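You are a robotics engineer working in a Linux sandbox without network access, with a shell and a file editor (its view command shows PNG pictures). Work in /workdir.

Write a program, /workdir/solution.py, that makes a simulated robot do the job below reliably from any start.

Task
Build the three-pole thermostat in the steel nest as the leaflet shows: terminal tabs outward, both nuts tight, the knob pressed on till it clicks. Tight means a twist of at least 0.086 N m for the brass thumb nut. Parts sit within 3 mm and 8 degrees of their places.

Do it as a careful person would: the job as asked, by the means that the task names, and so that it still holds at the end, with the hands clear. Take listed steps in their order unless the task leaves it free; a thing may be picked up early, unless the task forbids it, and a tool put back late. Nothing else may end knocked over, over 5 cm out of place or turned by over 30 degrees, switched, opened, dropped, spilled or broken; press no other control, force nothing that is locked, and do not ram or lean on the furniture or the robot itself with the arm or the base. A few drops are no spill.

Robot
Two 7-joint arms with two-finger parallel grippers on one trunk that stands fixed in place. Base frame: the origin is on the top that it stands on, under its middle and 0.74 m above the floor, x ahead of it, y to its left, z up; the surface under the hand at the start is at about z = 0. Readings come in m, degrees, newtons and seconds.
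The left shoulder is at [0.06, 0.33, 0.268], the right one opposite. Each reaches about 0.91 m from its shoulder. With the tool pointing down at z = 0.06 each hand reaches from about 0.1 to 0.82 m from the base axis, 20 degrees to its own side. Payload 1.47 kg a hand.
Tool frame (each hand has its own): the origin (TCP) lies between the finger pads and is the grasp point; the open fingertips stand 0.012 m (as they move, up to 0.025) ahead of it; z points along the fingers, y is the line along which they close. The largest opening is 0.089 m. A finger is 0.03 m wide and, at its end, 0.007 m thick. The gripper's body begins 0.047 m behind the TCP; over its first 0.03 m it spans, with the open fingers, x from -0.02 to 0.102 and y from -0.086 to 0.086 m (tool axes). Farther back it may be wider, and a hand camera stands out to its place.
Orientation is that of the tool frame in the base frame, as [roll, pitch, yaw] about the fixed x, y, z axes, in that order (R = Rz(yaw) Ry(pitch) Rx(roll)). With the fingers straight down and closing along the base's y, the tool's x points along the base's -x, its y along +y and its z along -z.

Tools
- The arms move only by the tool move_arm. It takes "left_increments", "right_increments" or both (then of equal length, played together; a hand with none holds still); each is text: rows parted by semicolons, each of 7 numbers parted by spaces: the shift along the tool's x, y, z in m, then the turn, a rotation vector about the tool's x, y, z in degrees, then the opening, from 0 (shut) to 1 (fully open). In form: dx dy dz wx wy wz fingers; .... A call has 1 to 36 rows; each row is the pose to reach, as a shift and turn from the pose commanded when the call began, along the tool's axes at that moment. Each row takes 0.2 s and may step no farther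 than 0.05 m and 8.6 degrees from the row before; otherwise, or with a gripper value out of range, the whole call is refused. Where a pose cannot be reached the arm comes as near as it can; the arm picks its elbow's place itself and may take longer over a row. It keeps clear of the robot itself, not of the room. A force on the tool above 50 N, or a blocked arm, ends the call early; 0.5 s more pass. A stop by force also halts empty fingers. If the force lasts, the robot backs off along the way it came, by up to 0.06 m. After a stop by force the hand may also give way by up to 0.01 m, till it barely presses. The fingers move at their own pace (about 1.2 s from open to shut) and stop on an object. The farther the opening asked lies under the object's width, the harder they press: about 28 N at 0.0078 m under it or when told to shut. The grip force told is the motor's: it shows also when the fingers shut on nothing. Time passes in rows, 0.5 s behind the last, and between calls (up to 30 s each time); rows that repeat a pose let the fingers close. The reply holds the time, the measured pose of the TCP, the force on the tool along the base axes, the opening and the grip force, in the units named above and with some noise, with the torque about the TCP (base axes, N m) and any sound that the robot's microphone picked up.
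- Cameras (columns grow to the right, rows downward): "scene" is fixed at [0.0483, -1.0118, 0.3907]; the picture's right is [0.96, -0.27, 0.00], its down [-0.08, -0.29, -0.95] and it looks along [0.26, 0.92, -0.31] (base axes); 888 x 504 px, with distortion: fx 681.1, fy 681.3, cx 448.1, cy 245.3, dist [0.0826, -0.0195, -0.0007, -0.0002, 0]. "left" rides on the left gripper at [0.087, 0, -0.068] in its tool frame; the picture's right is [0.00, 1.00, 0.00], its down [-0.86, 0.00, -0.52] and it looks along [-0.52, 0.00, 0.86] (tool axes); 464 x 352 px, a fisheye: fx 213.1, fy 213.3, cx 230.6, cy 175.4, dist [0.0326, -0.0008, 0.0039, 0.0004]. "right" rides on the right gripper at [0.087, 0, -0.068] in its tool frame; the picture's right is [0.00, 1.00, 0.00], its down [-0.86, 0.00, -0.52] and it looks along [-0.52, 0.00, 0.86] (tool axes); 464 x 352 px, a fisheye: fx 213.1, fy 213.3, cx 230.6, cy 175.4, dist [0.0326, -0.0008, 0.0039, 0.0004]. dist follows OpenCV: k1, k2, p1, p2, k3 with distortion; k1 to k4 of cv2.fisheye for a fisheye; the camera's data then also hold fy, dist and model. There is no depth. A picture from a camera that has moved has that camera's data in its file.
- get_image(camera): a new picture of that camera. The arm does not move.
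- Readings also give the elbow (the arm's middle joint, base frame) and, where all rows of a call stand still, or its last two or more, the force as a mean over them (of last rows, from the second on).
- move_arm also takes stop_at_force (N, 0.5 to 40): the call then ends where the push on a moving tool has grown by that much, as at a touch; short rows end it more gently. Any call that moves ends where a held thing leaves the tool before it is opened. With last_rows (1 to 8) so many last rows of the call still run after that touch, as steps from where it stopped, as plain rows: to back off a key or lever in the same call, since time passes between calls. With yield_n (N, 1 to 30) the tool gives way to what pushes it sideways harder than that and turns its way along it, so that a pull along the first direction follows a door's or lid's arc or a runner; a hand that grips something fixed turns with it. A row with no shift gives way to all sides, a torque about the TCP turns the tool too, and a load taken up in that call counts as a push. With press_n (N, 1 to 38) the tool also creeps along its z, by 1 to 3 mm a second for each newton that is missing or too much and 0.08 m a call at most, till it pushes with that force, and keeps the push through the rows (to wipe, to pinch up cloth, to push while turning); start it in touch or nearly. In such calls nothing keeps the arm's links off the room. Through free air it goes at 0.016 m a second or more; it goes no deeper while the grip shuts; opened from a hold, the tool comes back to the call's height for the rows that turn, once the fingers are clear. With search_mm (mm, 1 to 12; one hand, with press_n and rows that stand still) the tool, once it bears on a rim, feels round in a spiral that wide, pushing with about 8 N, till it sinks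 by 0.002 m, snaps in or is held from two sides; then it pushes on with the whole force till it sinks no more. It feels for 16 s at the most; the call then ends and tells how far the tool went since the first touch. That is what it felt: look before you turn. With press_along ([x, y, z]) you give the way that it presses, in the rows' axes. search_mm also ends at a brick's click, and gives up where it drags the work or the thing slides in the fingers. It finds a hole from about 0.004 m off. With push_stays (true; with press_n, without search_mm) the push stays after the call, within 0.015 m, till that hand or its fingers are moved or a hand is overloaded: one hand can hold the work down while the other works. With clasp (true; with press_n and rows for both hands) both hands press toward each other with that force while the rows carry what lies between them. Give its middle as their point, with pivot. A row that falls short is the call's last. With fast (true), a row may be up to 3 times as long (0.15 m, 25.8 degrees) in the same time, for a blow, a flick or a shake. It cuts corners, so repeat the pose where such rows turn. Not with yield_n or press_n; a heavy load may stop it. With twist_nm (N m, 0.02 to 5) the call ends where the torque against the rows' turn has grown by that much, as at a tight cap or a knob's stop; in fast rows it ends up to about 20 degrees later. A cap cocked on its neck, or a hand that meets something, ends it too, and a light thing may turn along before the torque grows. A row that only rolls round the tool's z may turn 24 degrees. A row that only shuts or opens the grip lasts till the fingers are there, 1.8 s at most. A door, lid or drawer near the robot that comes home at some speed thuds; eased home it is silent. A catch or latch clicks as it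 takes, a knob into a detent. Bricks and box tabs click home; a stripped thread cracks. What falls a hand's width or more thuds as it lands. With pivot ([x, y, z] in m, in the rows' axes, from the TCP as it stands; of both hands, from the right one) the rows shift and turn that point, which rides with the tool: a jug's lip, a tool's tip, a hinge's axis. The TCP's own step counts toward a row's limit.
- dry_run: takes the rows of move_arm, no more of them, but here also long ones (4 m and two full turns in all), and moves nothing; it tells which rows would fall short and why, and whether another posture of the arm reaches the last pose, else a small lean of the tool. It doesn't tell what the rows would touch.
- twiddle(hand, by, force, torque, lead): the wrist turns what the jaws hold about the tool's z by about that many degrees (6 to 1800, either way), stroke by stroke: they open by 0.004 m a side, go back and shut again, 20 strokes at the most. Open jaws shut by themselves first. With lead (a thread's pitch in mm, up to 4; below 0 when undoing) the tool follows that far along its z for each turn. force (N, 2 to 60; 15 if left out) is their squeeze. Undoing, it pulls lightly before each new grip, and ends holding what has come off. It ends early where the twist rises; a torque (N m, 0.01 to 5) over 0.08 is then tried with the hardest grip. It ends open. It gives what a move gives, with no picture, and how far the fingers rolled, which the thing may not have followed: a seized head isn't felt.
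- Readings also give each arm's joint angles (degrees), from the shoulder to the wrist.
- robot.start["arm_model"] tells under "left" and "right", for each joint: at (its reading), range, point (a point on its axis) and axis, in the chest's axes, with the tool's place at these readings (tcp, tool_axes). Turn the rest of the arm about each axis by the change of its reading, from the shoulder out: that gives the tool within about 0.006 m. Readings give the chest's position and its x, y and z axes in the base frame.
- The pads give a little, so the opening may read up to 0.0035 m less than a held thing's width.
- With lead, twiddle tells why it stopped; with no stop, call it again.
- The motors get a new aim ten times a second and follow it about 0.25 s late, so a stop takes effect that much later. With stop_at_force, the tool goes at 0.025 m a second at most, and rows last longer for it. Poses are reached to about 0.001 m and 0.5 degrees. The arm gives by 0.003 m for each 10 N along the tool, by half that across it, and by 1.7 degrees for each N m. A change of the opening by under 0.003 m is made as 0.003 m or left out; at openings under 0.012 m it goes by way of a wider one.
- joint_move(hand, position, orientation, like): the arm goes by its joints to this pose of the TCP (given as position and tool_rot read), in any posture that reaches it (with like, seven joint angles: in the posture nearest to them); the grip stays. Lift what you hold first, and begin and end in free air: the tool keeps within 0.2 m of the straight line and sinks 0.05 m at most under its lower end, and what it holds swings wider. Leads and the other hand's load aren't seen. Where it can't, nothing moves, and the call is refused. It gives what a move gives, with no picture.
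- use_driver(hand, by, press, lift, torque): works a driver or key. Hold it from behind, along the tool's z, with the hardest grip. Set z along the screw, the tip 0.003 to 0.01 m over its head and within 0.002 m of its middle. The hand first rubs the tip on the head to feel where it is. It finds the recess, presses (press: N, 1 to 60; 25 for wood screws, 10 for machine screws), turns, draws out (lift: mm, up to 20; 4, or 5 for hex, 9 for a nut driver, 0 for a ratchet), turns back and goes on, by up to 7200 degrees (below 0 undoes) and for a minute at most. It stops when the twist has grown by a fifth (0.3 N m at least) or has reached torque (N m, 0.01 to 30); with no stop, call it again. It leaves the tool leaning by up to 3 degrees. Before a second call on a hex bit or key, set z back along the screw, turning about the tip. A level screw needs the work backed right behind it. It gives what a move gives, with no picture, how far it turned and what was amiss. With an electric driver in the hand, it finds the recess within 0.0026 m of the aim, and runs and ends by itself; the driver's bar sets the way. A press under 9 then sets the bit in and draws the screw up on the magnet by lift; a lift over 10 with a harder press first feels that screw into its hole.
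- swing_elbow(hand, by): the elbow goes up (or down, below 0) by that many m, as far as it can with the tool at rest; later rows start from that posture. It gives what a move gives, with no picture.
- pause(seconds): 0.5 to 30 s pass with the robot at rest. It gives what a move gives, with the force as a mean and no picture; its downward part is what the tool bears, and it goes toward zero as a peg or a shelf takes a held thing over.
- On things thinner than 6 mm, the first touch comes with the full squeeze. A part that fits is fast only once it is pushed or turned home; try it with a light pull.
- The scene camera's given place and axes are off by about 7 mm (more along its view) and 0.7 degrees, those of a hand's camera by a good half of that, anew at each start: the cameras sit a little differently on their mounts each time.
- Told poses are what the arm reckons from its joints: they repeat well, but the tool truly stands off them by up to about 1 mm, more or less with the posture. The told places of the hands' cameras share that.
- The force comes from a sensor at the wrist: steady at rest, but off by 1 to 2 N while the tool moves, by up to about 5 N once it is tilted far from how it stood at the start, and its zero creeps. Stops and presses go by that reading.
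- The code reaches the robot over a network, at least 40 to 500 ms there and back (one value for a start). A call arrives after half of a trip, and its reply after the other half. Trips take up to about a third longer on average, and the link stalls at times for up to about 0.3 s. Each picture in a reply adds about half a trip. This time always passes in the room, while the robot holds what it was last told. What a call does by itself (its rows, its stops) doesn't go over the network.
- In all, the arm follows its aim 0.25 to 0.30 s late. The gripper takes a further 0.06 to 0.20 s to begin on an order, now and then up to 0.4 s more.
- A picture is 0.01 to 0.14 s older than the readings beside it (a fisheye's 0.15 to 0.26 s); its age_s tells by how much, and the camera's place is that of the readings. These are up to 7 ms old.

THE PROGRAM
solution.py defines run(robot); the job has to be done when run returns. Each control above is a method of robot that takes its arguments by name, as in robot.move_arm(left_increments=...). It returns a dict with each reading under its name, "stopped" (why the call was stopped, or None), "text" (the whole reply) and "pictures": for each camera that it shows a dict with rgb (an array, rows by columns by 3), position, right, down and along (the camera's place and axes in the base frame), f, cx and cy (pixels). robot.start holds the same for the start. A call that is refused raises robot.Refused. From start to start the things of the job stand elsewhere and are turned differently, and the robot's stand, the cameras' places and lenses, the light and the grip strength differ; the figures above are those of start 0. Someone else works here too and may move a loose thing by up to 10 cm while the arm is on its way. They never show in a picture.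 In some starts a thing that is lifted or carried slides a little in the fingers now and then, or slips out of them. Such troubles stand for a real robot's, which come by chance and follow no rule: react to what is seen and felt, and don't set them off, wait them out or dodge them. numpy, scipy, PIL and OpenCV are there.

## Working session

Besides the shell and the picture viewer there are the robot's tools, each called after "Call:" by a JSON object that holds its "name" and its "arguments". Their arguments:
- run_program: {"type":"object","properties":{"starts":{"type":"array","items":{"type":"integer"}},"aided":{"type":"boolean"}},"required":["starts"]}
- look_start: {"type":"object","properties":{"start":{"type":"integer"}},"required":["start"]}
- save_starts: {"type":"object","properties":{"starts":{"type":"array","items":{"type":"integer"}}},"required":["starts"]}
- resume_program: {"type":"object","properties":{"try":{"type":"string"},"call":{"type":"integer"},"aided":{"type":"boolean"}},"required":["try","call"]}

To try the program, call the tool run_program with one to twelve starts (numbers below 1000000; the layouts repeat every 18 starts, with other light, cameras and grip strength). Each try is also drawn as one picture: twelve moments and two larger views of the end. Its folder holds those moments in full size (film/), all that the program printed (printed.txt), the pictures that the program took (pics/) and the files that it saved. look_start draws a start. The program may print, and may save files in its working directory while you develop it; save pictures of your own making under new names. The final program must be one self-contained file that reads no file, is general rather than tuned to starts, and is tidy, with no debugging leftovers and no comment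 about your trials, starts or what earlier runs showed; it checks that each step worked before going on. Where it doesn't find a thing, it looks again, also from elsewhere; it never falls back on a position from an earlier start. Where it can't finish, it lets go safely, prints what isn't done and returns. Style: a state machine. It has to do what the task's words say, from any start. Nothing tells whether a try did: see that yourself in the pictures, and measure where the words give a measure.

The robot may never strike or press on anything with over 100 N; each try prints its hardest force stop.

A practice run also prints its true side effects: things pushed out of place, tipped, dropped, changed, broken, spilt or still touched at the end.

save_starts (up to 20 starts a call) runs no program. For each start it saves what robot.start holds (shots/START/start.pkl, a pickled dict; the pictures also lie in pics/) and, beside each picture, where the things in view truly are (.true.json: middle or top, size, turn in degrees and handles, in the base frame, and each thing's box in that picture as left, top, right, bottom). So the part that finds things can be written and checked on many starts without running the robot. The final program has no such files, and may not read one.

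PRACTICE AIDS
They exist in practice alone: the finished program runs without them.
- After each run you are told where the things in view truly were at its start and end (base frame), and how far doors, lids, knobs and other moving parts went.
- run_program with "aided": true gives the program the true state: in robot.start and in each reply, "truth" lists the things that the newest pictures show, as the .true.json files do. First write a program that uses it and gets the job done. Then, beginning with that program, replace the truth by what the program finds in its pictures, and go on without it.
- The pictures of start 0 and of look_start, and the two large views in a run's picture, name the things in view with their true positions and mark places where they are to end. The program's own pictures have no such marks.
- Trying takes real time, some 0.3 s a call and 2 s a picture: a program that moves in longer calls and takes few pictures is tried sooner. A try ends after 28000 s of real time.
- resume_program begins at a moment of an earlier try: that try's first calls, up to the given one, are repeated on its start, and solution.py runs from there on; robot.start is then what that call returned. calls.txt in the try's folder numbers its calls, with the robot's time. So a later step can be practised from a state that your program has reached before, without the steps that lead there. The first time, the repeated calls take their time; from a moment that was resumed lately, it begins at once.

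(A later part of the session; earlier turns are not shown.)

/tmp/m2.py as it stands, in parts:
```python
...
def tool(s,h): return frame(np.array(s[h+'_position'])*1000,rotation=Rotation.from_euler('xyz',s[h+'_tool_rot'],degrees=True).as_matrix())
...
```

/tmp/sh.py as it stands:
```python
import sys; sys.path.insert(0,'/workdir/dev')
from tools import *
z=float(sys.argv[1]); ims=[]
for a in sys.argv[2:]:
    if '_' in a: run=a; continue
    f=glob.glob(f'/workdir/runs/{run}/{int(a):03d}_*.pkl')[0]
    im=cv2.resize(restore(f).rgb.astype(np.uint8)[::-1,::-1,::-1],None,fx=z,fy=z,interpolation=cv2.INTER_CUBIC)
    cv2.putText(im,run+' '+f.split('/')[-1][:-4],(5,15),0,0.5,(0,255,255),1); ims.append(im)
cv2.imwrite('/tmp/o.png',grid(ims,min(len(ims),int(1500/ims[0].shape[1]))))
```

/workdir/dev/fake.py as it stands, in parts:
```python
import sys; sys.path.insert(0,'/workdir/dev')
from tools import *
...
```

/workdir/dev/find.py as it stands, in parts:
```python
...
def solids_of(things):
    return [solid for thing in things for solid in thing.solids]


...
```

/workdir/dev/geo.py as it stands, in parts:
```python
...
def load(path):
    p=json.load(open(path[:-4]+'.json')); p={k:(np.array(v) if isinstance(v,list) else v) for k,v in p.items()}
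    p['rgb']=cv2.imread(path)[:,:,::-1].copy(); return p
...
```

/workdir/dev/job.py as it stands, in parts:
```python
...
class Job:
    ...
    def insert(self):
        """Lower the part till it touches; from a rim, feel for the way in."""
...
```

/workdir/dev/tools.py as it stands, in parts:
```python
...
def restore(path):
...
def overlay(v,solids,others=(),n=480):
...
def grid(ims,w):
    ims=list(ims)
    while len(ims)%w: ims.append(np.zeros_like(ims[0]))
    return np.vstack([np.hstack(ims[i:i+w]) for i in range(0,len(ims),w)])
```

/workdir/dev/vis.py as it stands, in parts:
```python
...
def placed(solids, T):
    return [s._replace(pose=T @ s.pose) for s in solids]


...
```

```bash
cd /workdir/runs; grep -n "nut 1" 018_start5/log.txt | head -3; awk '/== choose nut 1/{f=1} f' 018_start5/log.txt | grep -v "picture\|^ *[0-9]* *[0-9.]* [a-z]*(" | cut -c1-260 | head -90
```

```text
539: 337  736.2 == choose nut 1
541: 337  736.2 == approach nut 1
546: 341  746.7 == grasp nut 1
 337  736.2 == choose nut 1
 337  736.2 == approach nut 1
 337  736.2 plan right nut(599,34,0|0.97) (16, 2.5, 0.0, 0.0) 30 cost 10.38 0.00 [534.82  31.09  75.89   0.01  -0.01   0.04]
 337  736.2 route right [501.  31. 159.] [599.  34. 124.] [34. 41. -0. 75.  0. 64. 34.]
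 341  746.7 shown nut(599,34,-0|0.95) (0.97, 0.91, 51)
 341  746.7 == grasp nut 1
 344  756.0       ~ move_arm {'stop_at_force': 9} z 27.6 F [0.1, 0.1, -0.1] w 29.5 []
 345  757.9 width 16.10 tool off [ 0.23 -0.19 -0.25  0.    0.1  -0.1 ]
 346  757.9 true load off [-0.26  0.6  -0.09] yaw 0.00 h 10.00
 346  757.9 held [-0.13  0.01  0.03 -0.01 -0.2  -0.  ] 0.85 50
 346  757.9 == carry nut 1
 346  757.9 route right [599.  34. 128.] [535.  31. 163.] [38. 27. -1. 91.  0. 61. 37.]
 349  765.0 == align nut 1
 350  765.0 true load off [-0.26  0.59 -0.12] yaw -0.00 h 10.00
 350  765.0 held [-0.07  0.03  0.04  0.   -0.21 -0.  ] 0.92 46
 350  765.0 register [ 0.8   0.39  0.19 -0.27 -0.    0.03] 0.92 544 base [ 0.03  0.01 -0.02 -0.   -0.    0.  ] 0.89 51
 350  765.0 correction [-1.57 -0.08 19.86  0.26  0.32  0.13]
 350  765.0 == insert nut 1
 352  769.5       ~ move_arm {'stop_at_force': 7} z 108.8 F [-0.4, -0.6, -3.8] w 16.1 ["stopped in row 7 (right hand): the force on the tool changed by as much as was asked; the commanded pose now lies on the row's line, as far along as t"]
 352  769.5 height 4.96 True off [-0.27 -0.71  4.96 -0.14 -0.08  0.13]
 352  769.5 == tighten nut 1
 353  789.1       ~ twiddle {'by': 1800, 'lead': 0.8, 'torque': 0.14} z 109.1 F [-0.1, 0.1, -0.1] w 0.0 ['fingers rolled: 150.0', 'strokes: 2', 'stopped: the grip shut on nothing']
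 353  789.1 height 5.26
 353  789.1 TROUBLE the nut does not come tight
 353  789.1 == recover nut 1
 357  794.6 == choose nut 1
 357  794.6 == approach nut 1
 357  794.6 plan left nut(633,104,0|0.83) (16, 2.5, 0.0, 0.0) 30 cost 35.90 0.00 [534.84  31.1   75.87   0.01  -0.01   0.04]
 357  794.6 route right [536.  32. 150.] [ 240. -544.  300.] [-50. -40.  -0. 139.  -0.  80.   0.]
 359  809.0 posture off by [ 34.  -5. -24.  -1. -17.   3.  18.] (0.23081810550142393, 0.172602308693411)
 360  810.6 route left [340. 330. 300.] [633. 104.  76.] [21. 38.  1. 90. -1. 53. 22.]
 362  815.6 shown nut(633,104,0|0.74) (0.96, 0.45, 25)
 362  815.6 == grasp nut 1
 365  824.6       ~ move_arm {'stop_at_force': 9} z 28.1 F [0.1, 0.0, -0.1] w 29.5 []
 366  826.5 width 17.30 tool off [ 0.14  0.38 -0.65  0.    0.   -0.3 ]
 367  826.5 true load off [ 0.84 -0.6  -2.09] yaw -0.00 h 21.00
 367  826.5 held [-1.27  0.86 -0.02  0.   -0.05 -0.  ] 0.49 28
 367  826.5 == carry nut 1
 367  826.5 route left [633. 104.  80.] [536.  32. 163.] [ 32.  21.  -0. 101.   0.  58.  32.]
 370  834.0 == align nut 1
 371  834.0 true load off [ 2.03 -0.96 -2.17] yaw -0.00 h 21.00
 371  834.0 held [-0.07 -0.12  0.17  0.01 -0.1   0.01] 0.47 25
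 371  834.0 register [ 1.29 -0.15  0.63 -0.23 -0.13 -0.32] 0.90 485 base [ 0.   -0.22 -0.04  0.   -0.   -0.01] 0.91 61
 371  834.0 correction [-1.23  0.51 19.22  0.23  0.28  0.57]
 371  834.0 == insert nut 1
 373  838.5       ~ move_arm {'stop_at_force': 7} z 112.1 F [0.2, -0.1, 0.0] w 17.3 ["stopped in row 7 (left hand): the force on the tool changed by as much as was asked; the commanded pose now lies on the row's line, as far along as th"]
 373  838.5 height 7.30 True off [ 0.43 -0.17  7.3  -0.07 -0.12  0.07]
 374  841.9       ~ move_arm {'press_n': 8, 'search_mm': 3} z 104.5 F [-0.3, 0.2, 1.0] w 10.0 ['the left tool went since the first touch: [0.0027, 0.0002, -0.0076]', 'stopped in row 3 (left hand): it sank and bears again, or is held from two sides; the command
 374  841.9 height -0.31
 374  841.9 TROUBLE the nut has left the fingers
 374  841.9 == recover nut 1
 378  847.1 == choose nut 1
 378  847.1 == approach nut 1
 378  847.1 plan right nut(789,-87,0|0.95) (16, 2.5, 0.0, 0.0) 30 cost 54.14 None [ 495.12 -138.54    0.      0.      0.      0.  ]
 378  847.1 route left [541.  31. 150.] [340. 330. 300.] [ -0. -40.  -0. 139.  -0.  80.   0.]
 379  862.6 route right [ 240. -545.  300.] [793. -86.  79.] [19. 65. -0. 46. -1. 54.  4.]
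 382  873.3 shown nut(790,-86,-0|0.94) (1.0, 0.85, 44)
 382  873.3 == grasp nut 1
 385  888.3       ~ move_arm {'stop_at_force': 9} z 31.1 F [-0.5, 0.5, -1.3] w 30.0 []
 386  890.2 width 16.10 tool off [ 0.41 -0.32  0.08 -0.25  0.2  -0.19]
 387  890.2 true load off [-0.17  0.75 -0.14] yaw -0.00 h 10.00
 387  890.2 held [ 0.21  0.1   0.02  0.01 -0.04 -0.  ] 0.85 47
 387  890.2 == carry nut 1
 387  890.2 route right [794. -85.  83.] [ 499. -137.   83.] [ 26.   8.  -2. 139.  -7.  18.  15.]
 391  901.3 == set_down nut 1
 393  906.1       ~ move_arm {'stop_at_force': 5} z 31.0 F [-0.5, 0.4, -0.3] w 15.6 ["stopped in row 12 (right hand): the force on the tool changed by as much as was asked; the commanded pose now lies on the row's line, as far along as "]
 394  907.8 == choose nut 1
 394  907.8 == approach nut 1
 394  907.8 plan right nut(495,-139,-0|1.00) (16, 2.5, 0.0, 0.0) 30 cost 10.29 15.00 [534.84  30.87  75.84   0.01  -0.01  15.04]
 394  907.8 route right [ 500. -137.   79.] [ 495. -139.   76.] [ 23.  14.   1. 127.  -0.  39.  39.]
 397  918.6 shown nut(496,-138,-0|0.94) (0.94, 0.93, 52)
 397  918.6 == grasp nut 1
 400  929.4       ~ move_arm {'stop_at_force': 9} z 27.7 F [0.0, -0.1, -0.4] w 29.5 []
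 401  931.3 width 14.90 tool off [-0.76 -0.16 -0.25 -0.    0.1   0.2 ]
 402  931.3 true load off [-0.63  0.07 -0.09] yaw -0.00 h 10.00
 402  931.3 held [-0.37 -0.15  0.16  0.   -0.11 -0.  ] 1.00 46
 402  931.3 == carry nut 1
 402  931.3 route right [ 495. -138.  128.] [534.  31. 163.] [38. 27. -1. 91.  0. 62. 37.]
 404  937.9 posture off by [-24.   3.  30.  -1. -16.   2.  10.] (0.6915245893892383, 0.3967106309552381)
 406  941.1 == align nut 1
 407  941.1 true load off [ 0.1   0.05 -0.55] yaw -0.00 h 10.00
 407  941.1 held [-0.02  0.01 -0.04 -0.   -0.08 -0.  ] 1.00 38
 407  941.1 register [ 0.25  0.15  0.59 -0.27 -0.33 -0.1 ] 0.92 549 base [-0.05 -0.16 -0.    0.   -0.   -0.01] 0.95 56
 407  941.1 correction [-0.02  0.13 18.96  0.39  0.44 -0.02]
 407  941.1 == insert nut 1
 409  945.7       ~ move_arm {'stop_at_force': 7} z 110.4 F [0.1, 0.3, -0.5] w 14.9 ["stopped in row 8 (right hand): the force on the tool changed by as much as was asked; the commanded pose now lies on the row's line, as far along as t"]
 409  945.7 height 5.96 True off [-0.11 -0.09  5.96 -0.08  0.26 -0.02]
 409  945.7 == tighten nut 1
 410 1007.7       ~ twiddle {'by': 1800, 'lead': 0.8, 'torque': 0.14} z 109.2 F [0.0, 0.0, -0.3] w 24.0 ['fingers rolled: 1050.0', 'strokes: 7']
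 410 1007.7 height 4.77
```

```bash
cd /workdir/runs; awk '/== tighten nut 1/{c++} c>=2' 018_start5/log.txt | grep -v "picture\|^ *[0-9]* *[0-9.]* [a-z]*(" | cut -c1-260 | head -30; echo; awk '/== insert nut 1/{f=1} f' 018_start8/log.txt | grep -v "picture\|^ *[0-9]* *[0-9.]* [a-z]*(\|route" | cut -c1-260 | head -60; grep -h "twiddle" 018_start[12367]/log.txt | cut -c1-220
```

```text
 409  945.7 == tighten nut 1
 410 1007.7       ~ twiddle {'by': 1800, 'lead': 0.8, 'torque': 0.14} z 109.2 F [0.0, 0.0, -0.3] w 24.0 ['fingers rolled: 1050.0', 'strokes: 7']
 410 1007.7 height 4.77
 411 1067.9       ~ twiddle {'by': 1800, 'lead': 0.8, 'torque': 0.14} z 107.7 F [0.1, 0.1, -0.2] w 24.0 ['fingers rolled: 900.0', 'strokes: 6']
 411 1067.9 height 3.26
 412 1111.3       ~ twiddle {'by': 1800, 'lead': 0.8, 'torque': 0.14} z 107.3 F [-0.1, 0.1, -0.4] w 24.0 ['fingers rolled: 363.0', 'strokes: 5', 'stopped: the twist at the wrist rose to the torque asked for']
 412 1111.3 height 2.85
 412 1111.3 TROUBLE the nut does not come tight
 412 1111.3 == recover nut 1
 412 1111.3 == carry nut 1
 412 1111.3 route right [534.  30. 163.] [535.  31. 163.] [38. 27. -1. 91.  0. 61. 37.]
 415 1117.0 TROUBLE the nut has left the fingers
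 415 1117.0 == recover nut 1
 419 1122.9 == choose nut 1
 419 1122.9 == approach nut 1
 419 1122.9 plan right nut(764,43,0|0.96) (16, 2.5, 0.0, 0.0) 30 cost 42.88 None [495.69 -98.54   0.     0.     0.     0.  ]
 419 1122.9 route right [534.  31. 150.] [761.  41.  81.] [27. 58.  1. 66.  0. 26. -3.]
 421 1135.9 shown nut(764,42,-0|0.94) (0.98, 0.86, 44)
 421 1135.9 == grasp nut 1
 424 1149.3       ~ move_arm {'stop_at_force': 9} z 32.7 F [-0.4, 1.0, -1.3] w 30.0 []
 425 1151.2 width 15.60 tool off [-0.    0.44 -0.63  0.25 -0.2   0.09]
 426 1151.2 true load off [-0.02  0.59 -0.12] yaw 0.00 h 10.00
 426 1151.2 held [-0.24  0.14  0.08 -0.01  0.16 -0.05] 0.86 43
 426 1151.2 == carry nut 1
 426 1151.2 route right [761.  40.  85.] [ 493. -100.  133.] [ 21.   1.   8. 148.   9.   2. -10.]
 430 1162.7 == set_down nut 1
 432 1167.9       ~ move_arm {'stop_at_force': 5} z 32.8 F [-0.6, 1.0, -0.7] w 15.6 ["stopped in row 14 (right hand): the force on the tool changed by as much as was asked; the commanded pose now lies on the row's line, as far along as "]
 433 1169.5 == choose nut 1
 433 1169.5 == approach nut 1
 433 1169.5 plan right nut(496,-99,-0|1.00) (16, 2.5, 0.0, 0.0) 30 cost 12.55 0.00 [534.79  30.71  75.83   0.01  -0.01   0.03]

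 295  620.6 == insert nut 1
 297  624.5       ~ move_arm {'stop_at_force': 7} z 111.2 F [-0.5, -0.2, -0.6] w 14.9 ["stopped in row 6 (right hand): the force on the tool changed by as much as was asked; the commanded pose now lies on the row's line, as far along as t"]
 297  624.5 height 7.51 True off [-0.12 -0.85  7.51 -0.39  0.05  0.11]
 298  641.5       ~ move_arm {'press_n': 8, 'search_mm': 3} z 106.4 F [-4.6, 3.1, 8.6] w 14.9 ['the right tool went since the first touch: [-0.0014, -0.0058, -0.0048]']
 298  641.5 height 2.67
 298  641.5 == tighten nut 1
 299  705.6       ~ twiddle {'by': 1800, 'lead': 0.8, 'torque': 0.14} z 103.4 F [-0.7, -0.1, -0.3] w 24.0 ['fingers rolled: 1150.0', 'strokes: 7']
 299  705.6 height -0.33
 300  774.9       ~ twiddle {'by': 1800, 'lead': 0.8, 'torque': 0.14} z 101.2 F [-0.9, -0.2, -0.7] w 24.0 ['fingers rolled: 857.0', 'strokes: 7']
 300  774.9 height -2.50
 301  798.2       ~ twiddle {'by': 1800, 'lead': 0.8, 'torque': 0.14} z 101.2 F [-0.7, -0.3, -0.7] w 24.0 ['fingers rolled: 92.0', 'strokes: 3', 'stopped: the twist at the wrist rose to the torque asked for']
 301  798.2 height -2.52
 301  798.2 == release nut 1
 303  800.7 == check nut 1
 304  800.7 register [ 0.56 -0.37 -0.2   0.19 -0.16  0.15] 0.86 578 base [ 0.28 -0.72  0.07 -0.   -0.   -0.08] 0.96 136
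 304  800.7 seated [-0.1  -0.22 -0.19  0.14 -0.35  0.  ] 0.92 57
 304  800.7 == choose nut 2
 304  800.7 == approach nut 2
 304  800.7 plan right nut(281,-355,0|1.00) (16, 2.5, 0.0, -0.0) 30 cost 87.73 60.00 [329.19 -64.85  76.13  -0.01  -0.   -30.  ]
 308  815.2 shown nut(280,-354,0|0.94) (0.97, 0.89, 50)
 308  815.2 == grasp nut 2
 311  823.7       ~ move_arm {'stop_at_force': 9} z 27.5 F [-0.5, -0.4, -0.6] w 30.0 []
 312  825.5 width 14.90 tool off [-0.33  0.32  0.15 -0.2   0.3  -0.2 ]
 313  825.5 true load off [-0.26  0.06 -0.09] yaw -0.00 h 10.00
 313  825.5 held [ 0.01  0.02 -0.    0.01 -0.09  0.  ] 0.94 45
 313  825.5 == carry nut 2
 317  836.9 == align nut 2
 318  836.9 true load off [-0.46  0.31  0.01] yaw -0.00 h 10.00
 318  836.9 held [ 0.03 -0.04 -0.15  0.   -0.12 -0.  ] 0.97 38
 318  836.9 register [-0.09  0.86  0.57  0.21  0.21  0.1 ] 0.92 572 base [-0.04 -0.06 -0.02 -0.   -0.    0.1 ] 0.93 42
 318  836.9 correction [ 1.34 -1.01 19.45 -0.16 -0.55 -0.4 ]
 318  836.9 == insert nut 2
 320  840.8       ~ move_arm {'stop_at_force': 7} z 110.5 F [-0.9, -1.0, -0.8] w 14.9 ["stopped in row 7 (right hand): the force on the tool changed by as much as was asked; the commanded pose now lies on the row's line, as far along as t"]
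 320  840.8 height 6.54 True off [ 0.77  0.29  6.54 -0.27 -0.15  0.1 ]
 320  840.8 == tighten nut 2
 321  902.8       ~ twiddle {'by': 1800, 'lead': 0.8, 'torque': 0.14} z 109.3 F [-0.7, -0.4, -0.9] w 24.0 ['fingers rolled: 1110.0', 'strokes: 7']
 321  902.8 height 5.35
 322  972.6       ~ twiddle {'by': 1800, 'lead': 0.8, 'torque': 0.14} z 106.6 F [-0.5, -0.4, -0.8] w 24.0 ['fingers rolled: 1110.0', 'strokes: 7']
 322  972.6 height 2.65
 323  997.6       ~ twiddle {'by': 1800, 'lead': 0.8, 'torque': 0.14} z 106.2 F [-0.6, -0.5, -0.7] w 24.0 ['fingers rolled: 148.0', 'strokes: 3', 'stopped: the twist at the wrist rose to the torque asked for']
 323  997.6 height 2.25
 323  997.6 TROUBLE the nut does not come tight
 323  997.6 == recover nut 2
 323  997.6 == carry nut 2
 327 1008.8 TROUBLE the nut has left the fingers
 327 1008.8 == recover nut 2
 331 1013.8 == choose nut 2
 331 1013.8 == search nut 2
 331 1013.8 search [329.27 -24.63   8.  ] 250 True
 333 1016.8 == choose nut 2
 333 1016.8 == search nut 2
 333 1016.8 search [ 330.02 -184.62    8.  ] 250 True
 335 1020.4 == choose nut 2
 335 1020.4 == search nut 2
 335 1020.4 search [529.46 -63.7    8.  ] 250 True
 337 1024.0 == choose nut 2
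 337 1024.0 == search nut 2
 337 1024.0 search [ 529.83 -143.7     8.  ] 250 True
 339 1026.7 == choose nut 2
 339 1026.7 == search nut 2
 303  742.5       ~ twiddle {'by': 1800, 'lead': 0.8, 'torque': 0.14} z 105.1 F [0.3, 0.0, 0.1] w 24.1 ['fingers rolled: 1060.0', 'strokes: 7']
 304  803.3       ~ twiddle {'by': 1800, 'lead': 0.8, 'torque': 0.14} z 102.3 F [-0.2, 0.2, 0.0] w 24.1 ['fingers rolled: 900.0', 'strokes: 6']
 305  838.1       ~ twiddle {'by': 1800, 'lead': 0.8, 'torque': 0.14} z 102.2 F [-0.1, 0.2, 0.2] w 24.1 ['fingers rolled: 212.0', 'strokes: 4', 'stopped: the twist at the wrist rose to the torque asked for']
 345 1032.3       ~ twiddle {'by': 1800, 'lead': 0.8, 'torque': 0.14} z 104.3 F [-0.6, 0.3, 0.4] w 24.8 ['fingers rolled: 1190.0', 'strokes: 7']
 346 1092.2       ~ twiddle {'by': 1800, 'lead': 0.8, 'torque': 0.14} z 101.8 F [-0.6, 0.5, 0.3] w 24.8 ['fingers rolled: 910.0', 'strokes: 6']
 347 1117.2       ~ twiddle {'by': 1800, 'lead': 0.8, 'torque': 0.14} z 101.4 F [-0.5, -0.1, 0.1] w 24.8 ['fingers rolled: 84.0', 'strokes: 3', 'stopped: the twist at the wrist rose to the torque asked for']
 306  744.8       ~ twiddle {'by': 1800, 'lead': 0.8, 'torque': 0.14} z 104.9 F [0.0, -0.9, 1.0] w 24.1 ['fingers rolled: 1110.0', 'strokes: 7']
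 307  804.4       ~ twiddle {'by': 1800, 'lead': 0.8, 'torque': 0.14} z 102.4 F [0.1, -0.9, 1.1] w 24.1 ['fingers rolled: 900.0', 'strokes: 6']
 308  829.9       ~ twiddle {'by': 1800, 'lead': 0.8, 'torque': 0.14} z 101.6 F [0.1, -0.7, 1.0] w 24.1 ['fingers rolled: 148.0', 'strokes: 3', 'stopped: the twist at the wrist rose to the torque asked for']
 327  928.9       ~ twiddle {'by': 1800, 'lead': 0.8, 'torque': 0.14} z 106.0 F [0.2, -0.8, 1.2] w 24.8 ['fingers rolled: 920.0', 'strokes: 6']
 328  999.2       ~ twiddle {'by': 1800, 'lead': 0.8, 'torque': 0.14} z 102.4 F [0.5, -0.8, 1.0] w 24.8 ['fingers rolled: 1080.0', 'strokes: 7']
 329 1031.4       ~ twiddle {'by': 1800, 'lead': 0.8, 'torque': 0.14} z 101.4 F [0.5, -0.7, 1.1] w 24.1 ['fingers rolled: 183.0', 'strokes: 4', 'stopped: the twist at the wrist rose to the torque asked for']
 318  707.5       ~ twiddle {'by': 1800, 'lead': 0.8, 'torque': 0.14} z 105.5 F [-0.3, -0.4, -0.6] w 23.9 ['fingers rolled: 1190.0', 'strokes: 7']
 319  767.7       ~ twiddle {'by': 1800, 'lead': 0.8, 'torque': 0.14} z 103.1 F [-0.3, -0.6, -0.8] w 23.9 ['fingers rolled: 900.0', 'strokes: 6']
 320  790.2       ~ twiddle {'by': 1800, 'lead': 0.8, 'torque': 0.14} z 102.7 F [-0.5, -0.6, -0.6] w 23.9 ['fingers rolled: 63.0', 'strokes: 3', 'stopped: the twist at the wrist rose to the torque asked for']
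 317  750.8       ~ twiddle {'by': 1800, 'lead': 0.8, 'torque': 0.14} z 104.4 F [0.8, -0.5, -0.4] w 24.8 ['fingers rolled: 1130.0', 'strokes: 7']
 318  811.4       ~ twiddle {'by': 1800, 'lead': 0.8, 'torque': 0.14} z 101.5 F [0.6, -0.6, -0.1] w 24.8 ['fingers rolled: 900.0', 'strokes: 6']
 319  835.8       ~ twiddle {'by': 1800, 'lead': 0.8, 'torque': 0.14} z 101.8 F [0.8, -0.6, -0.2] w 24.8 ['fingers rolled: 106.0', 'strokes: 3', 'stopped: the twist at the wrist rose to the torque asked for']
 354 1015.1       ~ twiddle {'by': 1800, 'lead': 0.8, 'torque': 0.14} z 107.9 F [0.7, -0.3, -0.5] w 24.0 ['fingers rolled: 930.0', 'strokes: 6']
 355 1076.4       ~ twiddle {'by': 1800, 'lead': 0.8, 'torque': 0.14} z 105.1 F [0.8, -0.4, -0.5] w 24.0 ['fingers rolled: 900.0', 'strokes: 6']
 356 1120.5       ~ twiddle {'by': 1800, 'lead': 0.8, 'torque': 0.14} z 102.8 F [0.8, -0.6, -0.4] w 24.0 ['fingers rolled: 322.0', 'strokes: 5', 'stopped: the twist at the wrist rose to the torque asked for']
 299  687.2       ~ twiddle {'by': 1800, 'lead': 0.8, 'torque': 0.14} z 104.7 F [0.2, -0.1, 1.0] w 23.9 ['fingers rolled: 1150.0', 'strokes: 7']
 300  747.4       ~ twiddle {'by': 1800, 'lead': 0.8, 'torque': 0.14} z 102.1 F [0.0, 0.1, 0.9] w 23.9 ['fingers rolled: 900.0', 'strokes: 6']
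 301  770.3       ~ twiddle {'by': 1800, 'lead': 0.8, 'torque': 0.14} z 102.0 F [0.2, 0.3, 0.8] w 23.9 ['fingers rolled: 85.0', 'strokes: 3', 'stopped: the twist at the wrist rose to the torque asked for']
 323  879.9       ~ twiddle {'by': 1800, 'lead': 0.8, 'torque': 0.14} z 105.4 F [-0.3, -0.2, 1.1] w 24.8 ['fingers rolled: 920.0', 'strokes: 6']
 324  940.4       ~ twiddle {'by': 1800, 'lead': 0.8, 'torque': 0.14} z 104.0 F [-0.3, -0.4, 0.7] w 23.9 ['fingers rolled: 900.0', 'strokes: 6']
 325  975.8       ~ twiddle {'by': 1800, 'lead': 0.8, 'torque': 0.14} z 103.5 F [0.0, -0.3, 1.3] w 23.9 ['fingers rolled: 323.0', 'strokes: 4', 'stopped: the twist at the wrist rose to the torque asked for']
```

```bash
cd /workdir/runs; grep "picture" 018_start5/log.txt | awk '$1>=345 && $1<=380'; sed -n 348,356p 018_start5/calls.txt | cut -c1-250; ls 018_start5/film; python /tmp/sh.py 1.05 018_start5 $(grep "picture" 018_start5/log.txt | awk '$1>=345 && $1<=380{printf "%s ", substr($4,1,3)}')
```

```text
 346  757.9       picture 078_grasp wall 884 cpu 135
 350  765.0       picture 079_align wall 892 cpu 136
 357  794.6       picture 080_recover wall 925 cpu 137
 362  815.6       picture 081_approach wall 946 cpu 143
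 367  826.5       picture 082_grasp wall 959 cpu 147
 371  834.0       picture 083_align wall 970 cpu 148
 378  847.1       picture 084_recover wall 990 cpu 149
348 763.3 s move_arm
349 765.0 s move_arm
350 765.1 s get_image
351 767.4 s move_arm
352 769.5 s move_arm
353 789.1 s twiddle
354 790.6 s move_arm
355 792.1 s move_arm
356 794.6 s move_arm
00_0s.png
01_53s.png
02_90s.png
03_138s.png
04_202s.png
05_283s.png
06_353s.png
07_497s.png
08_698s.png
09_934s.png
10_1068s.png
11_1250s.png
```

View /tmp/o.png

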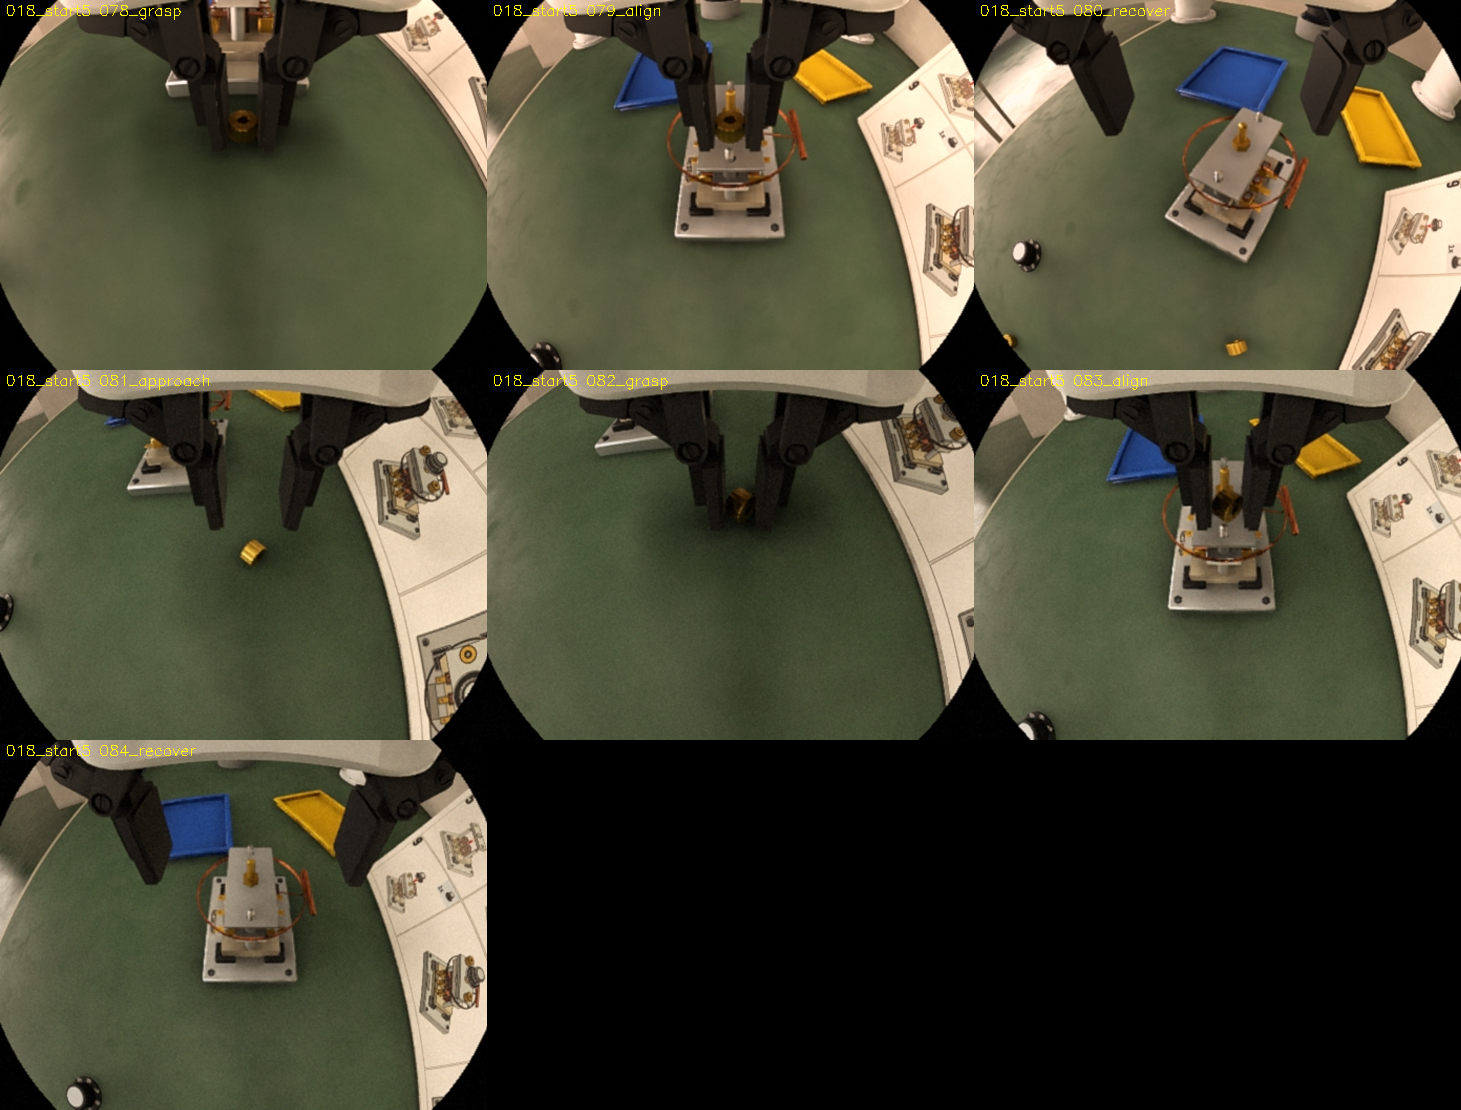

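```bash
cd /workdir; cp solution.py old/sol018.py; cat > solution.py <<'E'
import numpy as np
def run(robot):
    def tr(r,tag):
        t=[x for x in r.get('truth',[]) if 'nut' in x['name'] or 'bracket' in x['name']]
        print(tag,np.round(np.array(r['right_position'])*1000,1),r['right_tool_rot'],r['right_wrist_force'],r['right_gripper_width'],[(x['name'][-4:],np.round(np.array(x['centre'])*1000,1).tolist(),x['yaw'],x['foot_top_z']) for x in t])
    r=robot.get_image(camera='right'); tr({**robot.start,**r},'start')
    for i in range(4):
        a=robot.twiddle(hand='right',by=150,lead=0.8,torque=0.14); print([l for l in a['text'].split('\n') if not l.startswith(('left','right','chest','truth'))])
        r=robot.get_image(camera='right'); tr({**a,**r},i)
E
```

```text
(no output)
```

Call:
{"name": "resume_program", "arguments": {"try": "018_start5", "call": 352, "aided": true}}

```text
start 5: the program ran to its end; ended at 809 s after 9 calls; force stops 0; side effects: none; picture: runs/019_start5/film.png
truly, at the start (base frame, m): ceramic switch body middle [0.157, -0.187, 0.036], turned 30.0 degrees; brass terminal middle [0.267, -0.093, 0.013], turned 1.0 degrees; brass terminal middle [0.311, -0.089, 0.013], turned 6.0 degrees; brass terminal middle [0.356, -0.085, 0.013], turned 11.0 degrees; brass terminal middle [0.263, -0.047, 0.013], turned 1.0 degrees; brass terminal middle [0.307, -0.043, 0.013], turned 6.0 degrees; brass terminal middle [0.351, -0.039, 0.013], turned 11.0 degrees; contact bridge middle [0.249, 0.144, 0.02], turned 30.0 degrees; contact bridge middle [0.288, 0.165, 0.02], turned 26.0 degrees; contact bridge middle [0.327, 0.185, 0.02], turned 22.0 degrees; pusher yoke middle [0.455, 0.124, 0.005], turned 65.0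 degrees; sensor capsule middle [0.54, -0.114, 0.008], turned -56.0 degrees; spindle bracket middle [0.79, 0.02, 0.016], turned 52.0 degrees; brass thumb nut middle [0.79, -0.087, 0.005], turned -128.0 degrees; brass thumb nut middle [0.599, 0.034, 0.005], turned -89.0 degrees; dial knob middle [0.697, -0.135, 0.01], turned -13.0 degrees
truly, at the end (base frame, m): ceramic switch body middle [0.5, 0.03, 0.048], turned 0.0 degrees; brass terminal middle [0.481, 0.006, 0.029], turned 0.0 degrees; brass terminal middle [0.312, -0.091, 0.013], turned 7.0 degrees; brass terminal middle [0.481, 0.054, 0.029], turned -180.0 degrees; brass terminal middle [0.291, -0.097, 0.013], turned 0.0 degrees; brass terminal middle [0.492, 0.055, 0.036], turned -180.0 degrees; brass terminal middle [0.351, -0.039, 0.013], turned 11.0 degrees; contact bridge middle [0.519, 0.03, 0.035], turned -1.0 degrees; contact bridge middle [0.481, 0.03, 0.035], turned -1.0 degrees; contact bridge middle [0.5, 0.028, 0.037], turned 0.0 degrees; pusher yoke middle [0.5, 0.03, 0.055], turned 0.0 degrees; sensor capsule middle [0.496, 0.029, 0.068], turned 1.0 degrees; spindle bracket middle [0.501, 0.031, 0.086], turned 0.0 degrees; brass thumb nut middle [0.79, -0.087, 0.005], turned -128.0 degrees; brass thumb nut middle [0.599, 0.034, 0.005], turned -89.0 degrees; dial knob middle [0.697, -0.135, 0.01], turned -13.0 degrees
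start [535.9  32.4 113.9] [179.6, -0.6, 0.1] [0.1, 0.1, -0.3] 0.0 [('cket', [501.0, 31.0, 86.0], 0.0, [0.066, 0.107]), (' nut', [790.0, -87.0, 5.0], -128.0, [0.0, 0.01]), (' nut', [599.0, 34.0, 5.0], -89.0, [0.0, 0.01])]
['time: 801.8', 'fingers rolled: 0.0', 'strokes: 0', 'stopped: the jaws are shut, and hold nothing']
0 [536.   32.4 114. ] [179.6, -0.7, 0.1] [0.1, 0.0, -0.4] 0.0 [('cket', [501.0, 31.0, 86.0], 0.0, [0.066, 0.107]), (' nut', [790.0, -87.0, 5.0], -128.0, [0.0, 0.01]), (' nut', [599.0, 34.0, 5.0], -89.0, [0.0, 0.01])]
['time: 804.3', 'fingers rolled: 0.0', 'strokes: 0', 'stopped: the jaws are shut, and hold nothing']
1 [536.   32.4 114. ] [179.6, -0.7, 0.1] [0.1, 0.0, -0.1] 0.0 [('cket', [501.0, 31.0, 86.0], 0.0, [0.066, 0.107]), (' nut', [790.0, -87.0, 5.0], -128.0, [0.0, 0.01]), (' nut', [599.0, 34.0, 5.0], -89.0, [0.0, 0.01])]
['time: 806.7', 'fingers rolled: 0.0', 'strokes: 0', 'stopped: the jaws are shut, and hold nothing']
2 [536.   32.4 114. ] [179.6, -0.7, 0.1] [0.2, -0.1, -0.2] 0.0 [('cket', [501.0, 31.0, 86.0], 0.0, [0.066, 0.107]), (' nut', [790.0, -87.0, 5.0], -128.0, [0.0, 0.01]), (' nut', [599.0, 34.0, 5.0], -89.0, [0.0, 0.01])]
['time: 809.2', 'fingers rolled: 0.0', 'strokes: 0', 'stopped: the jaws are shut, and hold nothing']
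3 [536.   32.4 114. ] [179.6, -0.7, 0.1] [0.3, 0.1, -0.1] 0.0 [('cket', [501.0, 31.0, 86.0], 0.0, [0.066, 0.107]), (' nut', [790.0, -87.0, 5.0], -128.0, [0.0, 0.01]), (' nut', [599.0, 34.0, 5.0], -89.0, [0.0, 0.01])]
```

```bash
cd /workdir/runs; for s in 1 3 9; do echo == $s; grep -B3 -A12 "TROUBLE stopped in row" 018_start$s/log.txt | grep -v "^ *[0-9]* *[0-9.]* [a-z]*(\|picture\|== " | cut -c1-170; done; for s in 1 2 3 5 6 7 8 9; do echo -n "$s: "; awk '/== align/{a=1} /== grasp/{a=0} a&&/ held /{gsub(/[\[\]]/," "); printf "%s(%s) ", $6,$10}' 018_start$s/log.txt; echo; done
```

```text
== 1
  61  166.5 route right [209. 117. 134.] [348. -38. 134.] [ 43.  -4.   2. 138.   0.  46. 135.]
  62  169.5       ~ move_arm {} z 134.8 F [-0.4, -0.3, -0.7] w 0.0 ['stopped in row 8 (right hand): the held thing left the tool; the commanded pose is now the measured o
  62  169.5 TROUBLE stopped in row 8 (right hand): the held thing left the tool; the commanded pose is now the measured one
  66  175.7 plan right term(255,125,-67|0.94) (10, 10, 0.0, -7.0) 24 cost 68.53 0 [348.24 -30.88  20.01   0.01   0.    89.99]
  66  175.7 route right [209. 116. 150.] [252. 131.  76.] [ 67.  18.  -0. 121.   0.  41. 134.]
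  69  188.4 shown term(256,122,-70|0.90) (0.91, 0.9, 60)
  72  198.1       ~ move_arm {'stop_at_force': 9} z 38.5 F [-0.1, -0.4, -0.6] w 23.8 []
  73  200.1 width 9.90 tool off [-0.04 -0.03  0.11 -0.   -0.1   0.07]
== 3
 297  600.9 route right [136.  69.  79.] [366. -31. 162.] [ 38.  -3.   6. 132.   0.  51.  44.]
 299  605.8       ~ move_arm {} z 121.6 F [-0.3, -0.7, -0.3] w 0.0 ['heard: thud', 'stopped in row 10 (right hand): the held thing left the tool; the commanded pose is no
 299  605.8 TROUBLE stopped in row 10 (right hand): the held thing left the tool; the commanded pose is now the measured one
 303  611.0 plan right nut(240,49,-0|0.93) (16, 2.5, 0.0, 0.0) 30 cost 26.70 -15.00 [365.77 -31.19  75.96   0.01   0.04 165.01]
 303  611.0 route right [265.  37. 150.] [240.  49.  76.] [ 62.   5.   3. 139.  -0.  36.  50.]
 305  617.4 shown nut(239,49,-0|0.96) (0.98, 0.93, 51)
 308  626.8       ~ move_arm {'stop_at_force': 9} z 27.3 F [-0.3, -0.4, -0.3] w 30.4 []
 309  628.6 width 14.80 tool off [ 0.13 -0.27  0.15 -0.2  -0.    0.1 ]
== 9
 150  323.5 route right [311. 268.  89.] [400.  -1. 137.] [ 46.   7.  -2. 124.   0.  49. 134.]
 151  325.4       ~ move_arm {} z 90.2 F [0.2, -0.1, 0.0] w 0.0 ['stopped in row 5 (right hand): the held thing left the tool; the commanded pose is now the measured one'
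 151  325.4 TROUBLE stopped in row 5 (right hand): the held thing left the tool; the commanded pose is now the measured one
 155  330.8 plan right term(328,261,4|0.79) (10, 12.5, 0.0, 0.0) 24 cost 82.60 0 [399.6   -0.11  20.05   0.     0.01  89.81]
 155  330.8 route right [311. 268. 150.] [328. 261.  76.] [65. 44.  1. 78. -1. 58. 62.]
 157  337.5 second look term(328,255,49|0.59) (0.68, 0.46, 28)
 157  337.5 shown term(328,255,49|0.59) (0.68, 0.46, 28)
 157  337.5 plan right term(328,255,49|0.59) (10, 12.5, 0.0, 0.0) 24 cost 73.74 0 [399.6   -0.11  20.05   0.     0.01  89.81]
1: -0.07(0.93) 0.52(0.81) 8,(54.6) 0.01(0.76) 8,(54.6) 0.33(0.85) 0.39(1.00) 1.63(0.71) 0.02(0.91) -0.05(0.84) -0.15(0.93) -0.04(0.81) -0.02(0.77) -0.46(0.73) 0.41(0.95) 8,(94.1) 0.35(0.87) -0.1(0.89) 0.05(0.96) 8,(120.2) 
2: 0.03(0.94) 0.08(0.93) 0.43(0.77) 8,(54.5) 0.55(0.94) 0.09(0.72) 8,(54.4) 0.72(0.80) 1.43(0.89) -0.26(0.65) 0.01(0.84) 0.26(0.61) -0.3(0.86) -0.28(0.73) 0.49(0.95) 0.11(0.89) 0.01(0.85) 0.19(0.96) 8,(120.4) 
3: 6.15(0.91) 1.16(0.61) -0.05(0.80) -0.4(0.79) 8,(55.5) 0.23(0.77) 0.72(1.00) 0.07(0.78) -0.31(0.75) 8,(68.9) -0.2(0.87) 0.47(0.67) 8,(67.6) -0.16(0.82) -0.56(0.76) 0.11(0.78) 0.16(0.95) 8,(94.0) -0.13(1.00) 
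5: -0.04(0.92) 8.41(0.62) 0.18(0.77) 0.55(0.91) 0.05(0.88) 0.28(0.84) 8,(54.2) 0.16(0.70) -0.21(0.63) -0.(0.76) 8,(67.8) 0.08(0.79) 8,(67.7) 0.04(0.78) 8,(67.8) -0.02(0.82) -0.13(0.80) 0.6(0.92) 0.04(0.92) 0.17(0.47) 8,(104.5) -0.04(1.00) 0.02(0.86) -1.(0.74) -0.03(0.82) -0.79(0.80) 0.(0.92) 
6: -0.01(0.93) -0.83(0.68) 0.45(0.71) 8,(55.0) 0.66(0.89) 0.87(0.70) 8,(54.6) 0.22(0.91) 0.13(0.80) 0.15(0.84) -0.14(0.85) 0.15(0.63) -0.09(0.92) -0.21(0.77) 0.27(0.93) 8,(93.7) -0.02(0.81) 0.07(0.72) 0.16(0.99) 8,(120.1) 
7: -0.06(0.94) 1.55(0.62) 8,(54.5) 0.48(0.79) 8,(54.4) 0.22(0.74) 0.49(0.87) 0.18(0.63) -0.13(0.80) -0.43(0.83) 8,(67.5) -0.07(0.80) -0.57(0.70) -0.05(0.82) -0.37(0.70) 0.4(0.97) 0.01(0.89) 0.18(0.86) 0.02(0.97) 8,(120.4) 
8: -0.04(0.91) 0.07(0.56) 0.15(0.72) 8,(54.3) 0.6(0.86) 8,(54.2) 0.02(0.62) 8,(54.9) 7.43(0.69) 0.01(0.81) 0.25(0.72) 8,(68.1) -0.1(0.82) -0.24(0.69) -0.15(0.85) -0.2(0.76) 0.1(0.94) -0.04(1.00) -0.15(0.97) 
9: -0.05(0.92) -0.14(0.59) 2.03(0.83) 8,(57.2) 0.74(0.74) -0.3(0.74) 8,(54.5) 
```

```bash
cd /workdir/runs; for s in 1 2 3 5 6 7 8 9; do echo "== $s"; grep "== align\|== grasp\|true load off\|[0-9] held \[" 018_start$s/log.txt | sed 's/[][]/ /g' | awk '/== grasp/{n=$5 $6; g=1} /== align/{g=0} /true load/{t=$6" "$7" "$8} / held /{ if(g){gs=sprintf("%s: G true %s fit %s %s %s q%s",n,t,$4,$5,$6,$10)} else if (($6>1||$6<-1||$10<0.62||substr(t,length(t)-3)+0>1)) print gs," | A true",t,"fit",$4,$5,$6,"q"$10}' ; done
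```

```text
== 1
terminal5: G true -0.94 -0.24 0.1 fit -0.86 0.36 -0.05 q0.55  | A true 1.15 -0.06 -0.03 fit -0.06 0.06 1.63 q0.71
== 2
terminal6: G true -1.08 -0.41 0.1 fit -1.08 0.09 -0.05 q0.52  | A true -0.09 -0.84 -0.24 fit -0.04 -0.16 1.43 q0.89
bridge3: G true -0.47 -0.51 -0.6 fit -0.47 0.02 -0.07 q0.82  | A true -1.16 -0.51 0.36 fit -0.03 0.04 0.26 q0.61
capsule: G true -0.51 -0.11 0.15 fit 0.12 -0.1 -1.08 q0.72  | A true -0.75 -0.11 1.14 fit 0.39 -0.56 -0.28 q0.73
== 3
switchbody: G true -0.91 -0.42 -0. fit -0.51 0.02 -0.33 q0.93  | A true -0.83 -0.14 5.93 fit -0.07 -0.06 6.15 q0.91
terminal1: G true -0.94 -0.4 0.1 fit -0.49 0.58 -0.02 q0.69  | A true 0.05 -0.39 -0.12 fit 0.03 0.07 1.16 q0.61
== 5
terminal1: G true -0.48 0.38 0.1 fit 0.12 -0.1 -0.01 q0.62  | A true -0.1 0.38 -0.28 fit 0.03 0.17 8.41 q0.62
nut1: G true 0.84 -0.6 -2.09 fit -1.27 0.86 -0.02 q0.49  | A true 2.03 -0.96 -2.17 fit -0.07 -0.12 0.17 q0.47
nut1: G true 0.22 0.44 -0.09 fit -0.25 -0.03 0.12 q1.00  | A true -0.14 -0.06 -1.83 fit -0.06 -0.02 -1. q0.74
== 6
== 7
terminal1: G true -0.4 -0.33 0.1 fit -0.7 -0.06 -0.05 q0.68  | A true 0.51 0.78 -0.04 fit -0.02 -0.27 1.55 q0.62
== 8
terminal1: G true -0.92 0.31 0.12 fit -0.67 0.1 -0.02 q0.64  | A true -0.13 0.2 0.41 fit -0.01 -0.08 0.07 q0.56
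terminal5: G true 0.05 -0.36 0.11 fit 0.38 -0.49 0.01 q0.53  | A true 0.03 0.69 -0.01 fit 0.07 0.25 7.43 q0.69
capsule: G true -0.15 -0.79 0.15 fit 0.61 -0.49 -0.84 q0.68  | A true 0.2 0.08 1.19 fit 0.21 0.57 -0.2 q0.76
== 9
terminal1: G true -1.17 -0.12 0.1 fit -0.71 -0.06 -0.03 q0.54  | A true 0.36 0.17 0.45 fit -0.03 -0.07 -0.14 q0.59
terminal2: G true -0.06 -0.03 0.1 fit -0.15 -0.27 -0.09 q0.64  | A true -0.18 0.98 2.38 fit -0.01 0.09 2.03 q0.83
```

```bash
cd /workdir/runs; cat > /tmp/v7.py <<'E'
import sys; sys.path.insert(0,'/workdir/dev')
from tools import *
from bench import *
ims=[]
for f in sys.argv[1:]:
    if '_' in f: run=f; continue
    p=glob.glob(f'/workdir/runs/{run}/{int(f):03d}_*.pkl')[0]; v=restore(p); L=v.load[0]
    ims.append(overlay(v,placed(L.kind.solids,v.tool@L.pose),solids_of(v.assembly+v.loose),n=370))
    cv2.putText(ims[-1],run[-6:]+' '+p.split('/')[-1][:-4],(5,15),0,0.5,(0,255,255),1)
cv2.imwrite('/tmp/o.png',grid(ims,min(4,len(ims))))
E
for s in 1 5 8 2; do grep -A8 "== grasp terminal [15]\|== align terminal [15]" 018_start$s/log.txt | grep "picture.*\(grasp\|align\)" | awk '{printf "%s ",$4}'; echo; done
```

```text
014_grasp 017_grasp 018_align 033_grasp 034_align 
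025_grasp 026_align 043_grasp 044_align 
015_grasp 016_align 032_grasp 033_align 
014_grasp 015_align 030_grasp 032_grasp 033_align 
```

```bash
python /tmp/v7.py 018_start1 17 18 33 34 018_start5 25 26 43 44 018_start8 15 16 32 33
```

```text
(no output)
```

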